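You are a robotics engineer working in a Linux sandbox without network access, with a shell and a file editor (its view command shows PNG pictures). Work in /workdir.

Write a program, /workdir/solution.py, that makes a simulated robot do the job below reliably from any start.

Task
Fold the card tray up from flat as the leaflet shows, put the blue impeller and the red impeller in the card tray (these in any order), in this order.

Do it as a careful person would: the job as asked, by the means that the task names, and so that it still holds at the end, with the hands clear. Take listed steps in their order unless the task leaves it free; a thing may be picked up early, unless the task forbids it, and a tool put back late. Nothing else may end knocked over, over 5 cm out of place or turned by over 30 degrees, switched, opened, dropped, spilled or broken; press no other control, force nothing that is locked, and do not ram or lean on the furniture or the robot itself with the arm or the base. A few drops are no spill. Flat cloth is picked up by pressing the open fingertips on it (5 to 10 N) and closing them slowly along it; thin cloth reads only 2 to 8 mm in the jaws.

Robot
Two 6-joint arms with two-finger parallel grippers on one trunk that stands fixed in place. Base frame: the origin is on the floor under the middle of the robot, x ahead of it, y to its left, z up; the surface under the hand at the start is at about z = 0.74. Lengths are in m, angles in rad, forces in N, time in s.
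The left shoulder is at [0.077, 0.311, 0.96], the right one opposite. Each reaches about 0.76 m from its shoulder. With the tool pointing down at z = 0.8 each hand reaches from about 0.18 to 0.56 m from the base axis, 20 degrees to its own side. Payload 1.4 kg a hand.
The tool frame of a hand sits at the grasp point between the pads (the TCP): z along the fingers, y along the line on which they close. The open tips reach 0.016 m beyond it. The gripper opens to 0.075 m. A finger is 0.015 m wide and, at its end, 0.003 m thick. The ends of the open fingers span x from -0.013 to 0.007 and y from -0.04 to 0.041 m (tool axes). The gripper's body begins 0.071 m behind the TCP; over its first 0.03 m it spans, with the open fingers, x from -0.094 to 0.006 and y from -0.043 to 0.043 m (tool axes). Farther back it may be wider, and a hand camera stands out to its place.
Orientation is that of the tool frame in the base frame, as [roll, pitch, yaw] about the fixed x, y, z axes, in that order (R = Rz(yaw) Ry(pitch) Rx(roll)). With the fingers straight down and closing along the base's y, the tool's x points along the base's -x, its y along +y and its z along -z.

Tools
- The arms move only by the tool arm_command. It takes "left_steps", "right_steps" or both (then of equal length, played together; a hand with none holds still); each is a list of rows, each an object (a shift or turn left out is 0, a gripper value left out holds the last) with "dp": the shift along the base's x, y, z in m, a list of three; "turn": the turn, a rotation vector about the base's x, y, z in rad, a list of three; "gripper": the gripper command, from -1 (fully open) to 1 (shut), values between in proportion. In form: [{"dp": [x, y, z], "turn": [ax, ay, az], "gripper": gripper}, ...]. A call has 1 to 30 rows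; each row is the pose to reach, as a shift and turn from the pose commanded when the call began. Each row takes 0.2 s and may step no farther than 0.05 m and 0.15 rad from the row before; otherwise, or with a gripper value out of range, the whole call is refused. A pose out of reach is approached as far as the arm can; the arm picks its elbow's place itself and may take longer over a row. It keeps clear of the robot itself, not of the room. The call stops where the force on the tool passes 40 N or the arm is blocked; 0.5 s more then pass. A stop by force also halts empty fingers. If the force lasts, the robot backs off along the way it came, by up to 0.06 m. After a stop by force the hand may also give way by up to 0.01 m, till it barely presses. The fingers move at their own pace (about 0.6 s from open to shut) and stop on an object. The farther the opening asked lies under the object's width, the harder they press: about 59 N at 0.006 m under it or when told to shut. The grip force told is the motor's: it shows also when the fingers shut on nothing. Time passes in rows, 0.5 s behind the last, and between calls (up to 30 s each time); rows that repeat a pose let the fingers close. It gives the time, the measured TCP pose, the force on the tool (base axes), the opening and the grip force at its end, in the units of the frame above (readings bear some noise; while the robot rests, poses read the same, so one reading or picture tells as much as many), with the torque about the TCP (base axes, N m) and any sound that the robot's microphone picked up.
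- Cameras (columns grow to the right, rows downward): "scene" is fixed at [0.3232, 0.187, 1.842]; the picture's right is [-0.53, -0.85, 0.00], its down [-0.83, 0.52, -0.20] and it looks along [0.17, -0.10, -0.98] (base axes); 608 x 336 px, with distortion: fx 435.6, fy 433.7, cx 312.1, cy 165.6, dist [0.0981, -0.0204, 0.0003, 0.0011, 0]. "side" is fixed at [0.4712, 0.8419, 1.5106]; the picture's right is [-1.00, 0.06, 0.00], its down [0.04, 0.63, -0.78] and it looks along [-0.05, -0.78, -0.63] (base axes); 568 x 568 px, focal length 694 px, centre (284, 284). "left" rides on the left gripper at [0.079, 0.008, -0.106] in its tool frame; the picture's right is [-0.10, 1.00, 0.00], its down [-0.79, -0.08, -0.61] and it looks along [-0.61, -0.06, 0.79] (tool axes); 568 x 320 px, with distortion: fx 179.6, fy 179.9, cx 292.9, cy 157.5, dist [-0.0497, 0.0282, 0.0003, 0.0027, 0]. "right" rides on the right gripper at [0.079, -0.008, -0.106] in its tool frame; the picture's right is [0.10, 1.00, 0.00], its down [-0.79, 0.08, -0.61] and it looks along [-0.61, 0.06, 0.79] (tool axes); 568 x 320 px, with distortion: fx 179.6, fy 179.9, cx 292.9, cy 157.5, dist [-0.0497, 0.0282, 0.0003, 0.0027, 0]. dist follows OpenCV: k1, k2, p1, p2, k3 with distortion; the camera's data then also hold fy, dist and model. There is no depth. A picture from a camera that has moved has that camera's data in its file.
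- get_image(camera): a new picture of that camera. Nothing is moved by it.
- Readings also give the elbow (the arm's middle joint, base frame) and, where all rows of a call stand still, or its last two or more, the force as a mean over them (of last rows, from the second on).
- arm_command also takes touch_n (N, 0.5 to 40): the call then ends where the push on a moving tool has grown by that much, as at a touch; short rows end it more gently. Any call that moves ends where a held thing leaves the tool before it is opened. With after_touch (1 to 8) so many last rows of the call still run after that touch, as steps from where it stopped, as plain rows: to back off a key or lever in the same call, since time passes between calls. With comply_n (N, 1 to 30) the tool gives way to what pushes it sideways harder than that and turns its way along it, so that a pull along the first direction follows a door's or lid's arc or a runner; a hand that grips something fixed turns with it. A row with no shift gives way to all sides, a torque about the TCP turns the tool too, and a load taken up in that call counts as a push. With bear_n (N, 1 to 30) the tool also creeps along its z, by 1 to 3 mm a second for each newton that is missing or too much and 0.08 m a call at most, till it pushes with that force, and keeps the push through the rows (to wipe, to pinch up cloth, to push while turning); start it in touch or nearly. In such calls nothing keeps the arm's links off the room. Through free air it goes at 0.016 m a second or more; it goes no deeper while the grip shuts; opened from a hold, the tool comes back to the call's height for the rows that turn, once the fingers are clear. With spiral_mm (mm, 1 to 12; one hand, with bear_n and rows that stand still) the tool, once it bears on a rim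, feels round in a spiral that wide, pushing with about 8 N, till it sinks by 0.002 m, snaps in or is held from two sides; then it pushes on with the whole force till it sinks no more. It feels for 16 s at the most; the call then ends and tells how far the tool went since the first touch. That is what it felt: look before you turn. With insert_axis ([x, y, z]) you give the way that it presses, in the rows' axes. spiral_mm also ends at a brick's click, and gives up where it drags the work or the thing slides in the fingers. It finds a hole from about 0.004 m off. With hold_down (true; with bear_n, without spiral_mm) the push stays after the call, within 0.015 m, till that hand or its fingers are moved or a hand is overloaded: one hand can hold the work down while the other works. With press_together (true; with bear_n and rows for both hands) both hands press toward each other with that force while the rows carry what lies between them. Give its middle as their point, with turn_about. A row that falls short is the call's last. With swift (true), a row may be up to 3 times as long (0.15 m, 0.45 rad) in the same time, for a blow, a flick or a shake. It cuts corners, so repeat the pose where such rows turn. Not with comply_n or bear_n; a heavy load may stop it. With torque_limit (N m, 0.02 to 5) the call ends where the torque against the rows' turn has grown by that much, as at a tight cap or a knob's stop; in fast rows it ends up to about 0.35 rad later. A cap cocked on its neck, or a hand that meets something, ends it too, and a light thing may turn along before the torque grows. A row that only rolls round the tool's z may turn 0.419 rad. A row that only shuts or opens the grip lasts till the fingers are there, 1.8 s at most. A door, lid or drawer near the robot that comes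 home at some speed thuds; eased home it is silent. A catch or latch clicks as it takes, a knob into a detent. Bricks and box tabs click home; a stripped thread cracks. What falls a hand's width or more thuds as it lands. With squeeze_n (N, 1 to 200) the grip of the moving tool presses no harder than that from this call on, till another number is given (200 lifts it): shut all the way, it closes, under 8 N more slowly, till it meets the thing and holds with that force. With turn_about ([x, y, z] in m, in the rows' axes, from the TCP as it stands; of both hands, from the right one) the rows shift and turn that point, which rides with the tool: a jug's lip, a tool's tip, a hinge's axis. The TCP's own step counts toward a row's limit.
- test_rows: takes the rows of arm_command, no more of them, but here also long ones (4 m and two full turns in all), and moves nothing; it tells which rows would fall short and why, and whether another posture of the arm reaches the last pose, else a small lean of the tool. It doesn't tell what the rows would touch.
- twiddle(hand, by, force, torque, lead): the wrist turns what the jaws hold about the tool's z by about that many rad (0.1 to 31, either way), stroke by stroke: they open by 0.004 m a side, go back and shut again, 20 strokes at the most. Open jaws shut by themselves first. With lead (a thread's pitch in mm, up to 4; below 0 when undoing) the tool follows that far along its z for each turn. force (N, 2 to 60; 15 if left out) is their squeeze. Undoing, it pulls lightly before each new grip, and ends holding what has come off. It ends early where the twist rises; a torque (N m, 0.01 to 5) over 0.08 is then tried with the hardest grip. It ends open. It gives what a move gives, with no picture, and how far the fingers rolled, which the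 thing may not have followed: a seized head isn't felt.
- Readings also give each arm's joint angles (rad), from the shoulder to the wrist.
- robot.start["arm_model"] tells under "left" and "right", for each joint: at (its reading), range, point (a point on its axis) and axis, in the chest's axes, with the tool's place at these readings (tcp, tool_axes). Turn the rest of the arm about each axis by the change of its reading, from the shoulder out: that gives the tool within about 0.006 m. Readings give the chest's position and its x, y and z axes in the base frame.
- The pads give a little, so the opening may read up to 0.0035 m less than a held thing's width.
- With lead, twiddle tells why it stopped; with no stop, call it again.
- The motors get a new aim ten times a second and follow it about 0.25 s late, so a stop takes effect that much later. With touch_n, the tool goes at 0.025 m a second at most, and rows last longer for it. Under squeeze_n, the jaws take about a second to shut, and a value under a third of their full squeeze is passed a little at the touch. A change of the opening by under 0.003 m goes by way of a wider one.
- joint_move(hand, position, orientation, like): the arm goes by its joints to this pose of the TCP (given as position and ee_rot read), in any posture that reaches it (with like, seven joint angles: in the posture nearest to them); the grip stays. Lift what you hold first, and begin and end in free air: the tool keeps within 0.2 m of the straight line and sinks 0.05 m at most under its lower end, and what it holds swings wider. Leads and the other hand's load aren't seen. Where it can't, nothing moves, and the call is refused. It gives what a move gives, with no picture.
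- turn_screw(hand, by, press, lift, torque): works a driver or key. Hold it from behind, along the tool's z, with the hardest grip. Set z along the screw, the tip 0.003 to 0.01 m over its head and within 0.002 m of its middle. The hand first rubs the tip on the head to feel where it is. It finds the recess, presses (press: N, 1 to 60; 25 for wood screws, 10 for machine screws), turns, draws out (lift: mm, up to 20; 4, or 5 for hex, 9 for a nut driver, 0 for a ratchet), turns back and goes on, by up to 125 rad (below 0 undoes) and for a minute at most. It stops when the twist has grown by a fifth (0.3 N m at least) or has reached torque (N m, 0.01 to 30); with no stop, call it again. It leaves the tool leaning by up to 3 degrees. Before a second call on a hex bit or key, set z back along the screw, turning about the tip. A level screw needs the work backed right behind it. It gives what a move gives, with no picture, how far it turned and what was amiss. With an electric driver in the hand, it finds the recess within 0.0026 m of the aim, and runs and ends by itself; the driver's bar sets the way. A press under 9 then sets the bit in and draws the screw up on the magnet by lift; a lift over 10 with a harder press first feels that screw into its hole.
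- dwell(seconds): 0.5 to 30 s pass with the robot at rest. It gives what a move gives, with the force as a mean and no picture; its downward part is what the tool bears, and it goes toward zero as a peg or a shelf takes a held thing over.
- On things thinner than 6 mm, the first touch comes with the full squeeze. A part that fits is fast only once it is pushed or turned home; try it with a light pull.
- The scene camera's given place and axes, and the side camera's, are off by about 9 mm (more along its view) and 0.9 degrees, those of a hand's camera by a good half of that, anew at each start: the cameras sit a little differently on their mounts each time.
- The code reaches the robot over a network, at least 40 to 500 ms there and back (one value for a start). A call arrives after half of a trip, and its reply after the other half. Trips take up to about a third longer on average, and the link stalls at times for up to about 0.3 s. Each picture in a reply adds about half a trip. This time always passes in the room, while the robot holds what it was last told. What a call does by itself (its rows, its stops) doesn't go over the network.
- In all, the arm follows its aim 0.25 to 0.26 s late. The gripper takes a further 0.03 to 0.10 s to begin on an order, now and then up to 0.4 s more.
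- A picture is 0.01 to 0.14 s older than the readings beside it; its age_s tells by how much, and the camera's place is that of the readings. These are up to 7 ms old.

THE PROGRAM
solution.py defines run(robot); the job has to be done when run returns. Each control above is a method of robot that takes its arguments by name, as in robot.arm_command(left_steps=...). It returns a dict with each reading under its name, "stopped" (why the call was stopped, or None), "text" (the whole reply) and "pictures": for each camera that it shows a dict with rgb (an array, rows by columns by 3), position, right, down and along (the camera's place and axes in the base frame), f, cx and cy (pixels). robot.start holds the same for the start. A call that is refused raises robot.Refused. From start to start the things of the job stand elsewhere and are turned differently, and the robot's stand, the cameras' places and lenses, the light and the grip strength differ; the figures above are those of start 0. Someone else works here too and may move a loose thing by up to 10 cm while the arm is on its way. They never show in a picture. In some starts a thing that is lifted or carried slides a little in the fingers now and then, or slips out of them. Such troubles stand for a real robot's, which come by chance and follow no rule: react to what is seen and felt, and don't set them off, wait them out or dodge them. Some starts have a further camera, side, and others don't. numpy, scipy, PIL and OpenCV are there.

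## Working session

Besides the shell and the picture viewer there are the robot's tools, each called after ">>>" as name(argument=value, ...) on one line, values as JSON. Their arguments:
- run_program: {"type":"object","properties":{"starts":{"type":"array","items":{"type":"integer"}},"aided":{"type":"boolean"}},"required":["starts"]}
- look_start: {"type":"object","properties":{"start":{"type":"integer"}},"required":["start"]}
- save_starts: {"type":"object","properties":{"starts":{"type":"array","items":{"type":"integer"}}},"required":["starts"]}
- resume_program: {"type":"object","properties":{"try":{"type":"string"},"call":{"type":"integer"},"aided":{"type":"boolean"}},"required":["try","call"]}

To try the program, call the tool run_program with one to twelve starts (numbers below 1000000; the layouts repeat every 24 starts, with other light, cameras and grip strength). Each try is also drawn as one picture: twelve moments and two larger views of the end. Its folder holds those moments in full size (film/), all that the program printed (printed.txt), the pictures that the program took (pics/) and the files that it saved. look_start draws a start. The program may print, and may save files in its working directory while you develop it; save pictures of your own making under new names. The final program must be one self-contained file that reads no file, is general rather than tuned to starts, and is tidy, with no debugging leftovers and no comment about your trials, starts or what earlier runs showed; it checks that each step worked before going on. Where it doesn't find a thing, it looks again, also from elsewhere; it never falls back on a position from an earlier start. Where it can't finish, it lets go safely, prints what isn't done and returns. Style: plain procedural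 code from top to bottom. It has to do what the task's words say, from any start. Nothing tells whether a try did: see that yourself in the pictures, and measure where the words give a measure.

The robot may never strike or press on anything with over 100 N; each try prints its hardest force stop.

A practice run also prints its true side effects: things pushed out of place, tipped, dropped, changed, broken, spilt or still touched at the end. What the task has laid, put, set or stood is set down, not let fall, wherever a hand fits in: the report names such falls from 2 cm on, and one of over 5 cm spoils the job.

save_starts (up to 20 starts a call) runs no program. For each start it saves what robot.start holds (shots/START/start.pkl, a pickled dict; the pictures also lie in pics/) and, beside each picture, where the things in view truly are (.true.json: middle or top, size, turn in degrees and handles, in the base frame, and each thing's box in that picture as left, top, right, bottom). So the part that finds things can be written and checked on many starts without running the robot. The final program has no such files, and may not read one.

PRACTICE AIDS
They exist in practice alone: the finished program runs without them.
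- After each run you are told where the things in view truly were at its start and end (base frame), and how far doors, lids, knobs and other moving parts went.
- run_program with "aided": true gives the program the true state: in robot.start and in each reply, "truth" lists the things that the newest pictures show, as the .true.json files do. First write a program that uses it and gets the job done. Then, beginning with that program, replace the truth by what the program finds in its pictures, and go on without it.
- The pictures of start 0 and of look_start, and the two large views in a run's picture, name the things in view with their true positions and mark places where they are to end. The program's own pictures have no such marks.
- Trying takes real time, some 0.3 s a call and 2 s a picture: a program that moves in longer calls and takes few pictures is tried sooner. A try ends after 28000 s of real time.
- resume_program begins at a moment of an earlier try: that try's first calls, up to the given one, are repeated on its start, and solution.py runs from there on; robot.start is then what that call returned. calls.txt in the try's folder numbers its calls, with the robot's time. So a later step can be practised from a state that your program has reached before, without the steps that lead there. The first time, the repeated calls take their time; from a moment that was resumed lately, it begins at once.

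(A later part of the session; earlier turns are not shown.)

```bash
# that the hand keeps from its limits and from other things; an impeller in the way caps it.

AMPLE, CAPPED = 0.02, 0.003
POSES = box_points(np.arange(0.29, 0.60, 0.015), np.arange(-0.26, 0.27, 0.02), np.radians(np.arange(20, 150, 7)))
END_HAND = {0: 'left', 2: 'right'}
FAR_WALL, NEAR_WALL = 3, 1


def on_table(poses, side, points):
    """Points in a side's frame, for each of these tray poses in the base frame."""
    spin = rot(2, poses[:, 2] + side * np.pi / 2)
    return points @ np.swapaxes(spin, 1, 2) + np.c_[poses[:, :2], np.full(len(poses), TABLE)][:, None], spin


def impeller_distance(colour, points):
    offset = points - S['impeller'][colour]
    across = np.hypot(offset[..., 0], offset[..., 1])
    return np.minimum(np.maximum(across - 0.028, offset[..., 2] - 0.028), np.maximum(across - 0.006, offset[..., 2] - 0.047))


def task_poses(task, poses):
    stance, keys = task
    p, spin = on_table(poses, stance.side, np.array([tool_place(k) for k in keys]))
    return p, spin[:, None] @ np.array([k['R'] for k in keys]), np.array([k['gap'] for k in keys])


def outline_at(poses):
    """The tray's cut edges and the corners of its floor, for each of these poses."""
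    points = rim_points(np.r_[0, 0, 0, S['tray'][3:]])[RIM_CUT | (RIM_PANEL == 2)][::4] - TABLE * UP
    return on_table(poses, 0, points)[0]


def capped(room, points, radii=0):
    for colour in S['impeller']:
        near = (impeller_distance(colour, points) - radii).reshape(len(room), -1).min(1) < 0.012
        room = np.where(near, np.minimum(room, CAPPED + 0.05 * (room - CAPPED)), room)
    return np.minimum(room, AMPLE)


def task_merit(task, poses):
    p, R, gap = task_poses(task, poses)
    room = free_room(task[0].hand, p, R, gap).min(1)
    pressing = [k['p'] for k in task[1] if k['force'][2] < -8]
    if pressing:
        room = np.minimum(room, map_value(S['inside'], on_table(poses, task[0].side, np.array(pressing))[0]).min(1) - 0.012)
    return capped(room, *hand_balls(p, R, gap))


def card_merit(poses):
    points = outline_at(poses)
    room = np.minimum(np.minimum(leaflet_distance(points), map_value(S['clutter'], points)), points[..., 0] - 0.165).min(1)
    return capped(np.minimum(room - 0.008, map_value(S['inside'], poses) - 0.055), points)


def way_between(start, goal):
    return np.linspace(start, goal, 9)[1:]


def best_pose(start, grip, needs):
    """The pose to which the grip can slide the tray that best suits the needs, and its merit.

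    Each need is a list of tasks of which one has to be possible."""
    poses = np.r_[[start], POSES[(np.linalg.norm(POSES[:, :2] - start[:2], axis=1) < 0.25) & (abs(POSES[:, 2] - start[2]) < 1.2)]]
    merit = card_merit(poses)
    merit[0] = max(merit[0], 0.008)
    for tasks in [[grip]] + needs:
        keep = (merit > max(-0.004, np.percentile(merit, 40) - 0.012)) | (np.arange(len(merit)) == 0)
        poses = poses[keep]
        merit = np.minimum(merit[keep], np.max([task_merit(task, poses) for task in tasks], 0))
    effort = np.linalg.norm((poses - start) * [1, 1, 0.15], axis=1)
    score = merit - 0.025 * effort - 0.002 * (effort > 0)
    best = np.argsort(-score)[:120]
    ways = way_between(start, poses[best]).reshape(-1, 3)
    allowance = max(0, -card_merit(start[None])[0])
    on_way = np.minimum(card_merit(ways) + allowance + 0.004, task_merit(grip, ways)).reshape(8, -1).min(0)
    score = score[best] - np.where(effort[best] > 0, np.maximum(merit[best] - np.where(on_way > 0.008, AMPLE, on_way), 0), 0)
    return poses[best[score.argmax()]], score.max()


def wall_stances(side, places=(0,), pitches=(15, 27)):
    return [Stance(hand, side, face, pitch, t) for hand in HANDS for face in (1, -1) for pitch in pitches for t in places]


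def raising_task(stance):
    press, _, lift, _ = prise_path(stance, 0)
    straddle, close, depth = pinch_path(stance, 18)
    return stance, [hover(stance, 80), press[-1], lift[-1], straddle[1], close[-1], wall_key(stance, 82, depth)]


def gripping_task(stance, angle):
    straddle, close, _ = pinch_path(stance, angle)
    return stance, [hover(stance, 80), straddle[0], straddle[1], close[-1], wall_key(stance, 80)]


def creasing_task(stance, peak):
    return stance, [wall_key(stance, angle) for angle in (80, 105, (105 + peak) / 2, peak)] + [hover(stance, 80)]


def clamp_stance(end, pitch=30):
    """The hand of that end on the near wall."""
    return Stance(END_HAND[end], end, 0, pitch, 1 if end == 0 else -1)


def clamp_place(end):
    return 56 if ('end', end) in S['done'] else 66


def clamping_task(end):
    stance, n = clamp_stance(end), clamp_place(end)
    return stance, [clamp_key(stance, n, press=16), clamp_key(stance, n, 68, 45), clamp_key(stance, n, 68, 45, above=55)]


def ear_tasks(end, sign):
    tasks = []
    for stance in (Stance(END_HAND[end], end, 0, pitch, sign) for pitch in (28, 18)):
        push, squeeze, leave = ear_path(stance, HELD_ANGLE, -20 if (end + sign) % 4 == FAR_WALL else 0)
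        tasks.append((stance, [hover(stance, 120), push[0], push[1], push[3], push[-1], squeeze[-1], leave[-2], leave[-1]]))
    return tasks


def flap_tasks(end):
    tasks = []
    for stance in (Stance(END_HAND[end], end, face, pitch, 0) for face in (1, -1) for pitch in (15, 25, 5)):
        press, _, lift, _ = prise_path(stance, 0)
        up, over, pinch, _ = roll_path(stance)
        scoop = scoop_path(stance, 217, 13)
        tasks.append((stance, [hover(stance, 170), press[-1], lift[-1], scoop[0], scoop[2], up[0], up[1], over[0], pinch[-1]]))
    return tasks


def seat_tasks(end):
    return [(stance, seat_path(stance, 18)[0][::4]) for stance in (Stance(END_HAND[end], end, 0, pitch, 0) for pitch in (10, 25))]


def end_needs(end):
    """What is still to be done at one end, as far as the order of the steps allows it now."""
    needs = [ear_tasks(end, sign) for sign in (1, -1) if ('ear', end, sign) not in S['done']]
    if all(('ear', 2 - end, sign) in S['done'] for sign in (1, -1)):
        needs += [flap_tasks(end), seat_tasks(end)]
    return needs


def best_task(tasks):
    """The task that suits the tray where it lies, and its merit; the first ones and short flights are preferred."""
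    merits, scores = [task_merit(task, S['tray'][None, :3])[0] for task in tasks], []
    for number, (task, merit) in enumerate(zip(tasks, merits)):
        p, R, _ = task_poses(task, S['tray'][None, :3])
        travel = abs(solve(task[0].hand, p[0, 0], R[0, 0])[0] - S['now'][task[0].hand]).max()
        scores.append(min(merit, 0.012) - 0.002 * min(travel, 1) - 0.00003 * (abs(task[0].t) + abs(task[0].pitch - 15)) - 1e-5 * number)
    return tasks[np.argmax(scores)], merits[np.argmax(scores)]


E
cat > src/h_job.py <<'E'
# ---------------------------------------------------------------- the steps

def side_frame(side, pose=None):
    return (S['tray'] if pose is None else pose)[:3] + [0, 0, side * np.pi / 2]


def crease_angle(index):
    return np.degrees(S['tray'][index])


def move(stance, keys, **options):
    play(stance.hand, placed(side_frame(stance.side), keys), **options)


def fly_to(stance, k):
    k = placed(side_frame(stance.side), [k])[0]
    fly(stance.hand, tool_place(k), k['R'], k['gap'])


def look_from(stance, k, changed=()):
    """Go to a way point above the work and measure the tray, unless that has just been done from there."""
    if S['holder'] is None or S['holder'].hand == stance.hand:
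        park(OTHER[stance.hand])
    goal = placed(side_frame(stance.side), [k])[0]
    p, R = true_pose(stance.hand, S['aim'][stance.hand])
    there = np.linalg.norm(p - tool_place(goal)) < 0.04 and np.linalg.norm(turn_between(R, goal['R'])) < 0.25
    if not there:
        fly_to(stance, k)
    if changed or not there:
        locate(stance.hand, changed)


def unmoved(pose):
    return np.linalg.norm((S['tray'][:3] - pose) * [1, 1, 0.15]) < 0.025


def slide(stance, grip, goal):
    """Slide the tray, held in this grip, to the goal."""
    if abs(goal - S['tray'][:3]).max() > 1e-3:
        play(stance.hand, [placed(side_frame(stance.side, pose), [grip])[0] for pose in way_between(S['tray'][:3], goal)])
        S['tray'][:3] = goal


def check_gap(hand, least, most, what):
    if not least <= finger_gap(hand) * 1000 <= most:
        raise Trouble(f'the {hand} hand does not hold {what}')


def prise(stance, angle):
    """Bend up a panel that lies too flat to be gripped."""
    press, nip, _, leave = prise_path(stance, angle)
    move(stance, press[:1], step=0.03)
    move(stance, press[1:])
    p, R = tool_now(stance.hand)
    height = (p + R @ pad(stance.face, press[-1]['gap'] * 1000) / 1000)[2] - TABLE - 0.003 - 0.007 * sind(stance.pitch)
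    S['height error'][stance.hand] = np.clip(height, -0.006, 0.006)
    move(stance, nip, squeeze_n=11)
    span = finger_gap(stance.hand) * 1000
    if abs(span - nip[0]['gap'] * 1000 - 15) < 8:
        move(stance, prise_path(stance, angle, span)[2])
    move(stance, leave, step=0.02, squeeze_n=200)


def pinch(stance, angle):
    straddle, close, depth = pinch_path(stance, angle)
    move(stance, straddle[:1], step=0.03)
    move(stance, straddle[1:])
    move(stance, close)
    check_gap(stance.hand, 1, 4.5, 'the wall')
    return depth


def let_wall_go(stance, angle, depth):
    move(stance, [wall_key(stance, angle, depth), wall_key(stance, angle, depth, 50, rows=2)])
    move(stance, [wall_key(stance, angle, depth, 50, above=48), hover(stance, 80)], step=0.03)


def raising_tasks(side):
    return [raising_task(stance) for stance in wall_stances(side, (0, 45, -45), (15, 27, 5))]


def raise_wall(side):
    """Bring a side wall up so far that it can be gripped well."""
    task, merit = best_task(raising_tasks(side))
    stance, pose = task[0], S['tray'][:3].copy()
    if merit < -0.004:
        raise Trouble('no hand reaches the wall')
    if make_way([task], [pose]):
        return False
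    look_from(stance, hover(stance, 80))
    angle = max(crease_angle(WALL[side]), 0)
    if angle > 27 or not unmoved(pose):
        return angle > 27
    if angle < 13:
        prise(stance, angle)
        move(stance, [hover(stance, 80)], step=0.03)
        S['tray'][WALL[side]] = np.radians(angle + 13)
    else:
        depth = pinch(stance, angle)
        move(stance, [wall_key(stance, 82, depth, press=6)])
        let_wall_go(stance, 65, depth)
        S['tray'][WALL[side]] = np.radians(37)
    locate(stance.hand, [(WALL[side], np.arange(0, 56, 4))])
    return crease_angle(WALL[side]) > 27


def crease_wall(side, peak, least, then):
    """Bend a wall past upright so that it springs back no farther than wanted; slide the tray to suit what comes then."""
    pose, plans = S['tray'][:3].copy(), []
    tasks = [gripping_task(stance, crease_angle(WALL[side])) for stance in wall_stances(side, (0, 45, -45))]
    merits = np.array([task_merit(task, pose[None])[0] - 0.00004 * abs(task[0].t) for task in tasks])
    for number in np.argsort(-merits):
        stance = tasks[number][0]
        if merits[number] > -0.004 and sum(plan[1][0][:3] == stance[:3] for plan in plans) < 1:
            goal, merit = best_pose(pose, (stance, [wall_key(stance, 80)]), [[creasing_task(stance, peak)]])
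            plans.append((min(merit, merits[number] + 0.004), tasks[number], goal))
    if not plans:
        raise Trouble('no hand reaches the wall')
    _, task, goal = max(plans, key=lambda plan: plan[0])
    stance, grip = task[0], wall_key(task[0], 80)
    while peak > 90 and task_merit(creasing_task(stance, peak), goal[None])[0] < -0.004:
        peak -= 4
    after = best_pose(goal, (stance, [grip, hover(stance, 80)]), then)[0]
    if make_way([task], [pose]) or make_way([(stance, [grip])], np.r_[way_between(pose, goal), way_between(goal, after)]) \
            or make_way([creasing_task(stance, peak)], [goal]):
        return False
    look_from(stance, hover(stance, 80))
    if not unmoved(pose):
        return False
    depth = pinch(stance, crease_angle(WALL[side]))
    move(stance, [wall_key(stance, 80, depth)])
    slide(stance, wall_key(stance, 80, depth), goal)
    rest = np.interp(peak, (80, 128, 134, 140, 155), (38, 72, 78, 83, 91))
    if peak > 90:
        move(stance, [wall_key(stance, angle, depth, press=6) for angle in (90, peak - 15, peak)])
        wait(4)
    grip = wall_key(stance, max(rest + 2, 70), depth)
    move(stance, [grip])
    check_gap(stance.hand, 1, 4.5, 'the wall')
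    slide(stance, grip, after)
    let_wall_go(stance, max(rest + 2, 70), depth)
    S['tray'][WALL[side]] = np.radians(rest)
    ears = [EAR[(side - 1, 1)], EAR[((side + 1) % 4, -1)]]
    locate(stance.hand, [(WALL[side], np.arange(30, 111, 4))] + [(ear, np.arange(-40, 11, 5)) for ear in ears])
    return crease_angle(WALL[side]) >= least


def release():
    """The hand that holds the tray lets it go."""
    if S['holder']:
        stance, S['holder'] = S['holder'], None
        n = clamp_place(stance.side)
        move(stance, [clamp_key(stance, n, rows=2), clamp_key(stance, n, 80, rows=2), clamp_key(stance, n, 80, 36, rows=3)])
        move(stance, [clamp_key(stance, n, 80, 36, above=62)], step=0.025)


def hold_for(end):
    """Have the other end's hand hold the tray down by its near wall, in a pose that suits the work at this end."""
    task = clamping_task(2 - end)
    stance, n, pose = task[0], clamp_place(2 - end), S['tray'][:3].copy()
    if S['holder'] == stance and S['force'][stance.hand].any() and 0.001 < finger_gap(stance.hand) < 0.0045:
        return True
    release()
    goal, _ = best_pose(pose, (stance, task[1][:1]), end_needs(end))
    if make_way([task], np.r_[[pose], way_between(pose, goal)]) or \
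            make_way([max(tasks, key=lambda task: task_merit(task, goal[None])[0]) for tasks in end_needs(end)], [goal]):
        return False
    look_from(stance, hover(stance, 95), [(WALL[NEAR_WALL], np.arange(50, 101, 4))])
    if not unmoved(pose):
        return False
    angle = np.clip(crease_angle(WALL[NEAR_WALL]), 60, 100)
    move(stance, [clamp_key(stance, n, angle, 42, above=45)], step=0.03)
    move(stance, [clamp_key(stance, n, angle, 42), clamp_key(stance, n, angle, rows=4)], step=0.02)
    check_gap(stance.hand, 1, 4.5, 'the wall')
    slide(stance, clamp_key(stance, n, max(angle, 78)), goal)
    move(stance, [clamp_key(stance, n, 80, press=6), clamp_key(stance, n, press=15)])
    S['holder'], S['tray'][WALL[NEAR_WALL]] = stance, np.radians(HELD_ANGLE)
    return True


def fold_ear(end, sign):
    if not hold_for(end):
        return False
    stance, wall, ear = best_task(ear_tasks(end, sign))[0][0], WALL[(end + sign) % 4], EAR[(end, sign)]
    look_from(stance, hover(stance, 120, 0))
    push, squeeze, leave = ear_path(stance, np.clip(crease_angle(wall), 75, 100), crease_angle(ear))
    move(stance, push[:1], step=0.03)
    move(stance, push[1:], step=0.015)
    move(stance, squeeze)
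    move(stance, leave[:-1])
    move(stance, [leave[-1], hover(stance, 120, 0)], step=0.025)
    S['tray'][ear] = np.radians(82)
    locate(stance.hand, [(ear, np.arange(-30, 101, 5))])
    return crease_angle(ear) > 72


def flap_edge(end):
    """How far out and how high the free edge of an end flap is, in mm."""
    edge = rim_points(np.r_[0, 0, 0, S['tray'][3:]], side_axes(end)[None, :, 0] * FLAP_END / 1000, np.array([INNER[end]]))[0]
    return abs(edge[0]) * 1000, (edge[2] - TABLE) * 1000 - 1.5


def roll_end(end):
    """Fold an end flap up, over the ears and down inside, till its tabs click into the floor."""
    if not hold_for(end):
        return False
    stance = best_task(flap_tasks(end))[0][0]
    hand, flap = stance.hand, [OUTER[end], TOP[end], INNER[end]]
    if crease_angle(OUTER[end]) < 25:
        look_from(stance, hover(stance, 170))
        if flap_edge(end)[1] < 10.5:
            prise(stance, max(crease_angle(INNER[end]), 0))
            move(stance, [hover(stance, 170)], step=0.03)
            S['tray'][INNER[end]] += np.radians(13)
            locate(hand, [(INNER[end], np.arange(0, 41, 3))])
            if flap_edge(end)[1] < 10.5:
                return False
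        scoop = scoop_path(stance, *flap_edge(end))
        move(stance, scoop[:1], step=0.03)
        move(stance, scoop[1:4])
        move(stance, scoop[4:-1])
        move(stance, [scoop[-1], roll_path(stance)[0][0]], step=0.025)
        S['tray'][flap] = np.radians([39, 1, max(17, crease_angle(INNER[end]))])
        locate(hand, [(OUTER[end], np.arange(0, 61, 5))])
        if crease_angle(OUTER[end]) < 25:
            return False
    up, over, pinch_keys, leave = roll_path(stance)
    S['clicks'] = 0
    if np.linalg.norm(true_pose(hand, S['aim'][hand])[0] - tool_place(placed(side_frame(end), up)[0])) > 0.03:
        fly_to(stance, up[0])
    move(stance, up, step=0.015)
    move(stance, over)
    move(stance, pinch_keys)
    home = 0.004 < finger_gap(hand) < 0.012
    move(stance, leave[:1])
    move(stance, leave[1:], step=0.025)
    S['tray'][flap] = np.radians([90, 80, 100] if home else [50, 55, 35])
    if home:
        seat = best_task(seat_tasks(end))[0][0]
        fly_to(seat, seat_path(seat, 0)[0][0])
        for t, force in ((0, 16), (30, 18), (-30, 18)):
            for keys in seat_path(seat._replace(t=t), force):
                move(seat, keys)
            if S['clicks'] >= 2:
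                break
        move(seat, [hover(seat, 130, 0)], step=0.03)
    locate(hand, [(OUTER[end], np.arange(30, 96, 5))])
    return home and crease_angle(OUTER[end]) > 80


E
cat > src/i_impeller.py <<'E'
def stem_grip(hand, places, pitches):
    """The heading and pitch at which the hand best holds an impeller at all of these places, and the merit of that."""
    heading = np.degrees(np.arctan2(*(np.mean(places, 0) - SHOULDER[hand][:2])[::-1]))
    grips = [(heading + off, pitch) for pitch in pitches for off in (0, 25, -25, 55, -55)]
    merits = []
    for heading, pitch in grips:
        task = (Stance(hand, 0, 0, pitch, 0), [stem_key(heading, pitch, gap=40), stem_key(heading, pitch, 75)])
        merits.append(free_room(hand, *task_poses(task, np.c_[places, np.zeros(len(places))])).min())
    number = np.argmax(np.minimum(merits, 0.01) - 0.00002 * np.arange(len(grips)))
    return grips[number], merits[number]


def search_impeller(colour):
    """Look for an impeller with the fixed cameras, the arms out of the way, and then with the hands' cameras."""
    for hand in HANDS:
        park(hand)
    for camera in S['fixed']:
        found = find_impeller(look(camera), colour, S['tray'], 0.7)
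        if found:
            S['impeller'][colour] = found[0]
            return
    for hand in HANDS:
        for p, R in viewpoints(hand, np.r_[0.45, SHOULDER[hand][1] * 0.8, TABLE], 4):
            fly(hand, p, R, OPEN / 1000)
            found = find_impeller(look(hand), colour, S['tray'], 0.7)
            if found:
                S['impeller'][colour] = found[0]
                return
        park(hand)
    raise Trouble(f'the {colour} impeller is not to be seen')


def pick(hand, colour, heading, pitch):
    """Lift an impeller by its stem; False if it does not stand where it was last seen."""
    park(OTHER[hand])
    place = S['impeller'][colour]
    above = placed(np.r_[place[:2], 0], [stem_key(heading, pitch, 70, OPEN)])[0]
    fly(hand, tool_place(above) - 0.025 * rot(2, np.radians(heading))[:, 0], above['R'], OPEN / 1000)
    found = find_impeller(look(hand), colour, place, 0.15)
    if not found:
        del S['impeller'][colour]
        return False
    S['impeller'][colour] = found[0]
    if np.linalg.norm(found[0] - place) > 0.03:
        return False
    frame = np.r_[found[0][:2], 0]
    play(hand, placed(frame, [stem_key(heading, pitch, 30, 44)]), step=0.025)
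    play(hand, placed(frame, [stem_key(heading, pitch, 0, 44, 3), stem_key(heading, pitch, 0, 24), stem_key(heading, pitch, rows=4)]))
    check_gap(hand, 6, 14, f'the {colour} impeller')
    play(hand, placed(frame, [stem_key(heading, pitch, 10, rows=2), stem_key(heading, pitch, 72)]), step=0.02)
    check_gap(hand, 6, 14, f'the {colour} impeller')
    return True


def set_down(hand, colour, heading, pitch, place, height):
    frame = np.r_[place, 0]
    play(hand, placed(frame, [stem_key(heading, pitch, 72)]), step=0.03)
    check_gap(hand, 6, 14, f'the {colour} impeller')
    play(hand, placed(frame, [stem_key(heading, pitch, height + 14), stem_key(heading, pitch, height - 2, rows=4)]), step=0.02)
    play(hand, placed(frame, [stem_key(heading, pitch, height - 2, 32, 3), stem_key(heading, pitch, 75, 32)]), step=0.02)
    S['impeller'][colour] = np.r_[place, TABLE]


def set_aside(colour, avoid):
    """Stand an impeller on a free spot in easy reach, clear of these points and of the middle of the work."""
    release()
    place = S['impeller'][colour]
    spots = box_points(np.arange(0.26, 0.66, 0.02), np.arange(-0.5, 0.51, 0.02), [TABLE])
    others = [p for name, p in S['impeller'].items() if name != colour]
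    avoid = np.concatenate([avoid[:, :2], rim_points(S['tray'])[:, :2], np.reshape(others, (-1, 3))[:, :2]])
    clear = np.linalg.norm(spots[:, None, :2] - avoid, axis=-1).min(1)
    room = np.min([map_value(S['inside'], spots) - 0.045, map_value(S['clutter'], spots) - 0.06,
                   leaflet_distance(spots) - 0.06, clear - 0.05], 0)
    score = np.minimum(room, 0.012) * 6 + np.minimum(clear, 0.14) - 0.15 * np.linalg.norm(spots - place, axis=1)
    best = None
    for hand in HANDS:
        far = np.linalg.norm(spots[:, :2] - SHOULDER[hand][:2], axis=1)
        for number in np.argsort(-np.where((far > 0.22) & (far < 0.5) & (room > 0), score, -1))[:10]:
            grip, merit = stem_grip(hand, [place[:2], spots[number, :2]], (15, 30, 45, 54, 62))
            if room[number] > 0 and (best is None or score[number] + 10 * min(merit, 0.003) > best[0]):
                best = (score[number] + 10 * min(merit, 0.003), hand, grip, spots[number, :2])
    if best is None:
        raise Trouble(f'no free spot for the {colour} impeller')
    _, hand, grip, spot = best
    if pick(hand, colour, *grip):
        set_down(hand, colour, *grip, spot, 0)


def make_way(tasks, poses):
    """Set aside an impeller that is in the way of the tray at these poses or of the tasks; True if there was one."""
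    poses = np.array(poses)
    points = [outline_at(poses).reshape(-1, 3)]
    radii = [np.zeros(len(points[0]))]
    for task in tasks:
        middles, radius = hand_balls(*task_poses(task, poses))
        points.append(middles.reshape(-1, 3))
        radii.append(np.broadcast_to(radius, middles.shape[:-1]).ravel())
    points, radii = np.concatenate(points), np.concatenate(radii)
    for colour in list(S['impeller']):
        if (impeller_distance(colour, points) - radii).min() < 0.008:
            set_aside(colour, points[points[:, 2] - radii < TABLE + 0.06])
            return True
    return False


def in_tray(colour):
    n, t, _ = (S['impeller'][colour] - [*S['tray'][:2], 0]) @ rot(2, S['tray'][2]) * 1000
    return abs(n) < 68 and abs(t) < 38


def put_in(colour):
    """Stand an impeller in the half of the tray that is nearer to it, or in the one that is still free."""
    release()
    if colour not in S['impeller']:
        search_impeller(colour)
    place, axis = S['impeller'][colour], rot(2, S['tray'][2])[:2, 0]
    taken = [S['impeller'][name] for name in S['impeller'] if name != colour and in_tray(name)]
    half = -np.sign((taken[0][:2] - S['tray'][:2]) @ axis) if taken else np.sign((place[:2] - S['tray'][:2]) @ axis)
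    spot = S['tray'][:2] + 0.036 * half * axis
    if not in_tray(colour):
        options = {hand: stem_grip(hand, [place[:2], spot], (15, 24, 32)) for hand in HANDS}
        hand = max(HANDS, key=lambda hand: options[hand][1])
        grip, merit = options[hand]
        if merit < -0.002:
            set_aside(colour, np.zeros((0, 3)))
            return False
        if not pick(hand, colour, *grip):
            return False
        locate()
        set_down(hand, colour, *grip, S['tray'][:2] + 0.036 * half * rot(2, S['tray'][2])[:2, 0], 3)
    for hand in HANDS:
        park(hand)
    del S['impeller'][colour]
    locate()
    return colour in S['impeller'] and in_tray(colour)


E
python3 - <<'E'
p='/workdir/src/y_run.py';s=open(p).read()
s=s[:s.index('def run')]+'''def let_go():
    """Open both hands where they are and lift them clear."""
    S['holder'] = None
    for hand in HANDS:
        start_afresh(hand)
        p, R = true_pose(hand, S['now'][hand])
        if p[2] < TABLE + 0.13:
            gap = min(finger_gap(hand) + 0.025, OPEN / 1000)
            rows = [S['now'][hand]] * 3 + [raised(hand, S['now'][hand], height, 0) for height in np.arange(0.015, TABLE + 0.15 - p[2], 0.015)]
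            try:
                send(hand, with_lead(hand, rows), [gap] * len(rows), squeeze_n=200)
            except Trouble:
                pass


def persist(name, step, *details):
    """Repeat a step till it reports success."""
    troubles = 0
    while name not in S['done']:
        S['tried'][name] += 1
        if S['tried'][name] > 9 or troubles > 3:
            raise Trouble(f'{step.__name__} did not work')
        try:
            if step(*details):
                S['done'].add(name)
        except Trouble as trouble:
            print(f'{step.__name__}: {trouble}')
            troubles += 1
            let_go()
            for hand in HANDS:
                park(hand)
            locate()


def fold_walls():
    far_needs = [[raising_task(stance) for stance in wall_stances(FAR_WALL)]]
    near_needs = [[raising_task(stance) for stance in wall_stances(NEAR_WALL)]]
    if ('up', FAR_WALL) not in S['done'] and best_task(raising_tasks(FAR_WALL))[1] < min(0.002, best_task(raising_tasks(NEAR_WALL))[1]):
        persist(('up', NEAR_WALL), raise_wall, NEAR_WALL)
        persist('fetch', crease_wall, NEAR_WALL, 80, 27, far_needs)
    persist(('up', FAR_WALL), raise_wall, FAR_WALL)
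    persist(('wall', FAR_WALL), crease_wall, FAR_WALL, 150, 80, near_needs)
    persist(('up', NEAR_WALL), raise_wall, NEAR_WALL)
    persist(('wall', NEAR_WALL), crease_wall, NEAR_WALL, 130, 62, [[clamping_task(0)]] + end_needs(2))


def work():
    fold_walls()
    for end in (2, 0):
        for sign in (1, -1):
            persist(('ear', end, sign), fold_ear, end, sign)
    for end in (0, 2):
        persist(('end', end), roll_end, end)
    for colour in COLOURS:
        persist(colour, put_in, colour)


def run(robot):
    begin(robot)
    try:
        calibrate()
        work()
    except Trouble as trouble:
        print('Not done:', trouble)
        let_go()
    for hand in HANDS:
        park(hand)
'''
open(p,'w').write(s)
E
cat > dev/t_plan.py <<'E'
from load import *
import traceback,os
load(globals())
V='-v' in sys.argv
def locate(hand=None,changed=()): pass
def check_gap(*a): pass
def find_ok(view,colour,near,within): return (S['impeller'][colour],1)
def calibrate():
    for h in HANDS:park(h)
    v=look('scene');import pickle
    for h in HANDS:S['now'][h]=solve(h,*read_pose(h,S['robot'].start))[0]
    v=look('scene');S['tray']=find_blank(v);survey(v);note(S['robot'].r)
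    tr={}
    for f in glob.glob(f'/workdir/shots/{n}/pics/*.true.json'):
        for x in json.load(open(f))['things']: tr[x['name']]=x
    off=S['tray'][:2]-tr['card tray']['centre'][:2]
    for c in COLOURS:
        if c+' impeller' in tr:S['impeller'][c]=np.r_[tr[c+' impeller']['centre'][:2]+off,TABLE]
    # the arms hide parts of the table in start pictures: extend the hull
    real=S['inside']
    e=np.r_[-1,1]/2**.5 if fam[n] else np.r_[-1.,0]
    pts=MAP_POINTS[real>0][:,:2];lim=(pts@e).max()
    S['inside']=np.minimum(lim-MAP_POINTS[...,:2]@e,MAP_POINTS[...,:2]@(np.r_[1,1]/2**.5 if fam[n] else np.r_[0,1.])+(0.17 if fam[n] else 0.42))
    cl=np.zeros(real.shape,np.uint8)
    if 'new disc' in tr: cl|=np.linalg.norm(MAP_POINTS[...,:2]-tr['new disc']['centre'][:2],axis=-1)<0.03
    if 'scrap tray' in tr: cl|=np.linalg.norm(MAP_POINTS[...,:2]-tr['scrap tray']['centre'][:2],axis=-1)<0.08
    S['clutter']=depth_in(1-cl) if cl.any() else np.ones(real.shape)
    globals()['find_impeller']=find_ok
fam={i:i not in(1,4,6,10,12,15,16) for i in range(24)}
real_find=find_impeller
_bp=best_pose
def best_pose(start,grip,needs):
    r=_bp(start,grip,needs);OUT.append('%s%d:%d,%d,%d/%d'%(grip[0].hand[0],grip[0].face,r[0][0]*1000,r[0][1]*1000,np.degrees(r[0][2]),r[1]*1000));return r
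_sa=set_aside
def set_aside(c,a):
    p=S['impeller'][c].copy();_sa(c,a);OUT.append('ASIDE %s %s>%s'%(c,np.round(p[:2],2),np.round(S['impeller'][c][:2],2)))
_bt=best_task
def best_task(t):
    r=_bt(t)
    if r[1]<0.002:OUT.append('low%d:%d'%(r[0][0].side,r[1]*1000))
    return r
_mv=move
def move(stance,keys,**kw):
    _mv(stance,keys,**kw)
    if keys[-1]['gap']==0 and stance.side in(0,2):S['reply'][stance.hand+'_finger_gap']=S['robot'].r[stance.hand+'_finger_gap']=0.008 if stance.face else 0.002
    S['clicks']=2
def put_in(c,_p=put_in):
    try: return _p(c) or (c not in S['impeller'])
    finally:
        if c not in S['impeller']: S['impeller'][c]=np.r_[S['tray'][:2]+0.03*rot(2,S['tray'][2])[:2,0],TABLE]
for n in [int(a) for a in sys.argv[1:] if a!='-v']:
    find_impeller=real_find;OUT=[];m=Mock(n);t0=time.time()
    try: run(m)
    except Exception: traceback.print_exc()
    print(n,'t',round(m.r['clock']),'cpu %.0f'%(time.time()-t0),len(S['done']),' '.join(OUT),flush=True)
E
python3 dev/t_plan.py 16 0
```

```text
16 t 371 cpu 5 13 low3:-113 l1:477,22,90/20 r-1:477,22,90/20 l1:410,19,118/15 l-1:410,19,118/20 l-1:410,19,118/20 l1:410,19,118/20 r-1:380,19,90/16 r1:410,-200,146/12 l1:380,0,90/15 l0:380,0,90/20 r0:380,0,90/20 l0:380,0,90/20 ASIDE blue [ 0.76 -0.31]>[ 0.54 -0.32]
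0 t 380 cpu 5 13 low3:-25 l1:409,34,78/20 r-1:409,34,78/20 l1:395,39,62/16 r1:395,39,62/20 r1:410,39,62/17 l1:365,39,97/15 l-1:455,159,20/12 r-1:395,39,62/17 r-1:425,39,69/17 l0:425,39,69/20 r0:440,0,104/15 l0:440,39,104/17
```

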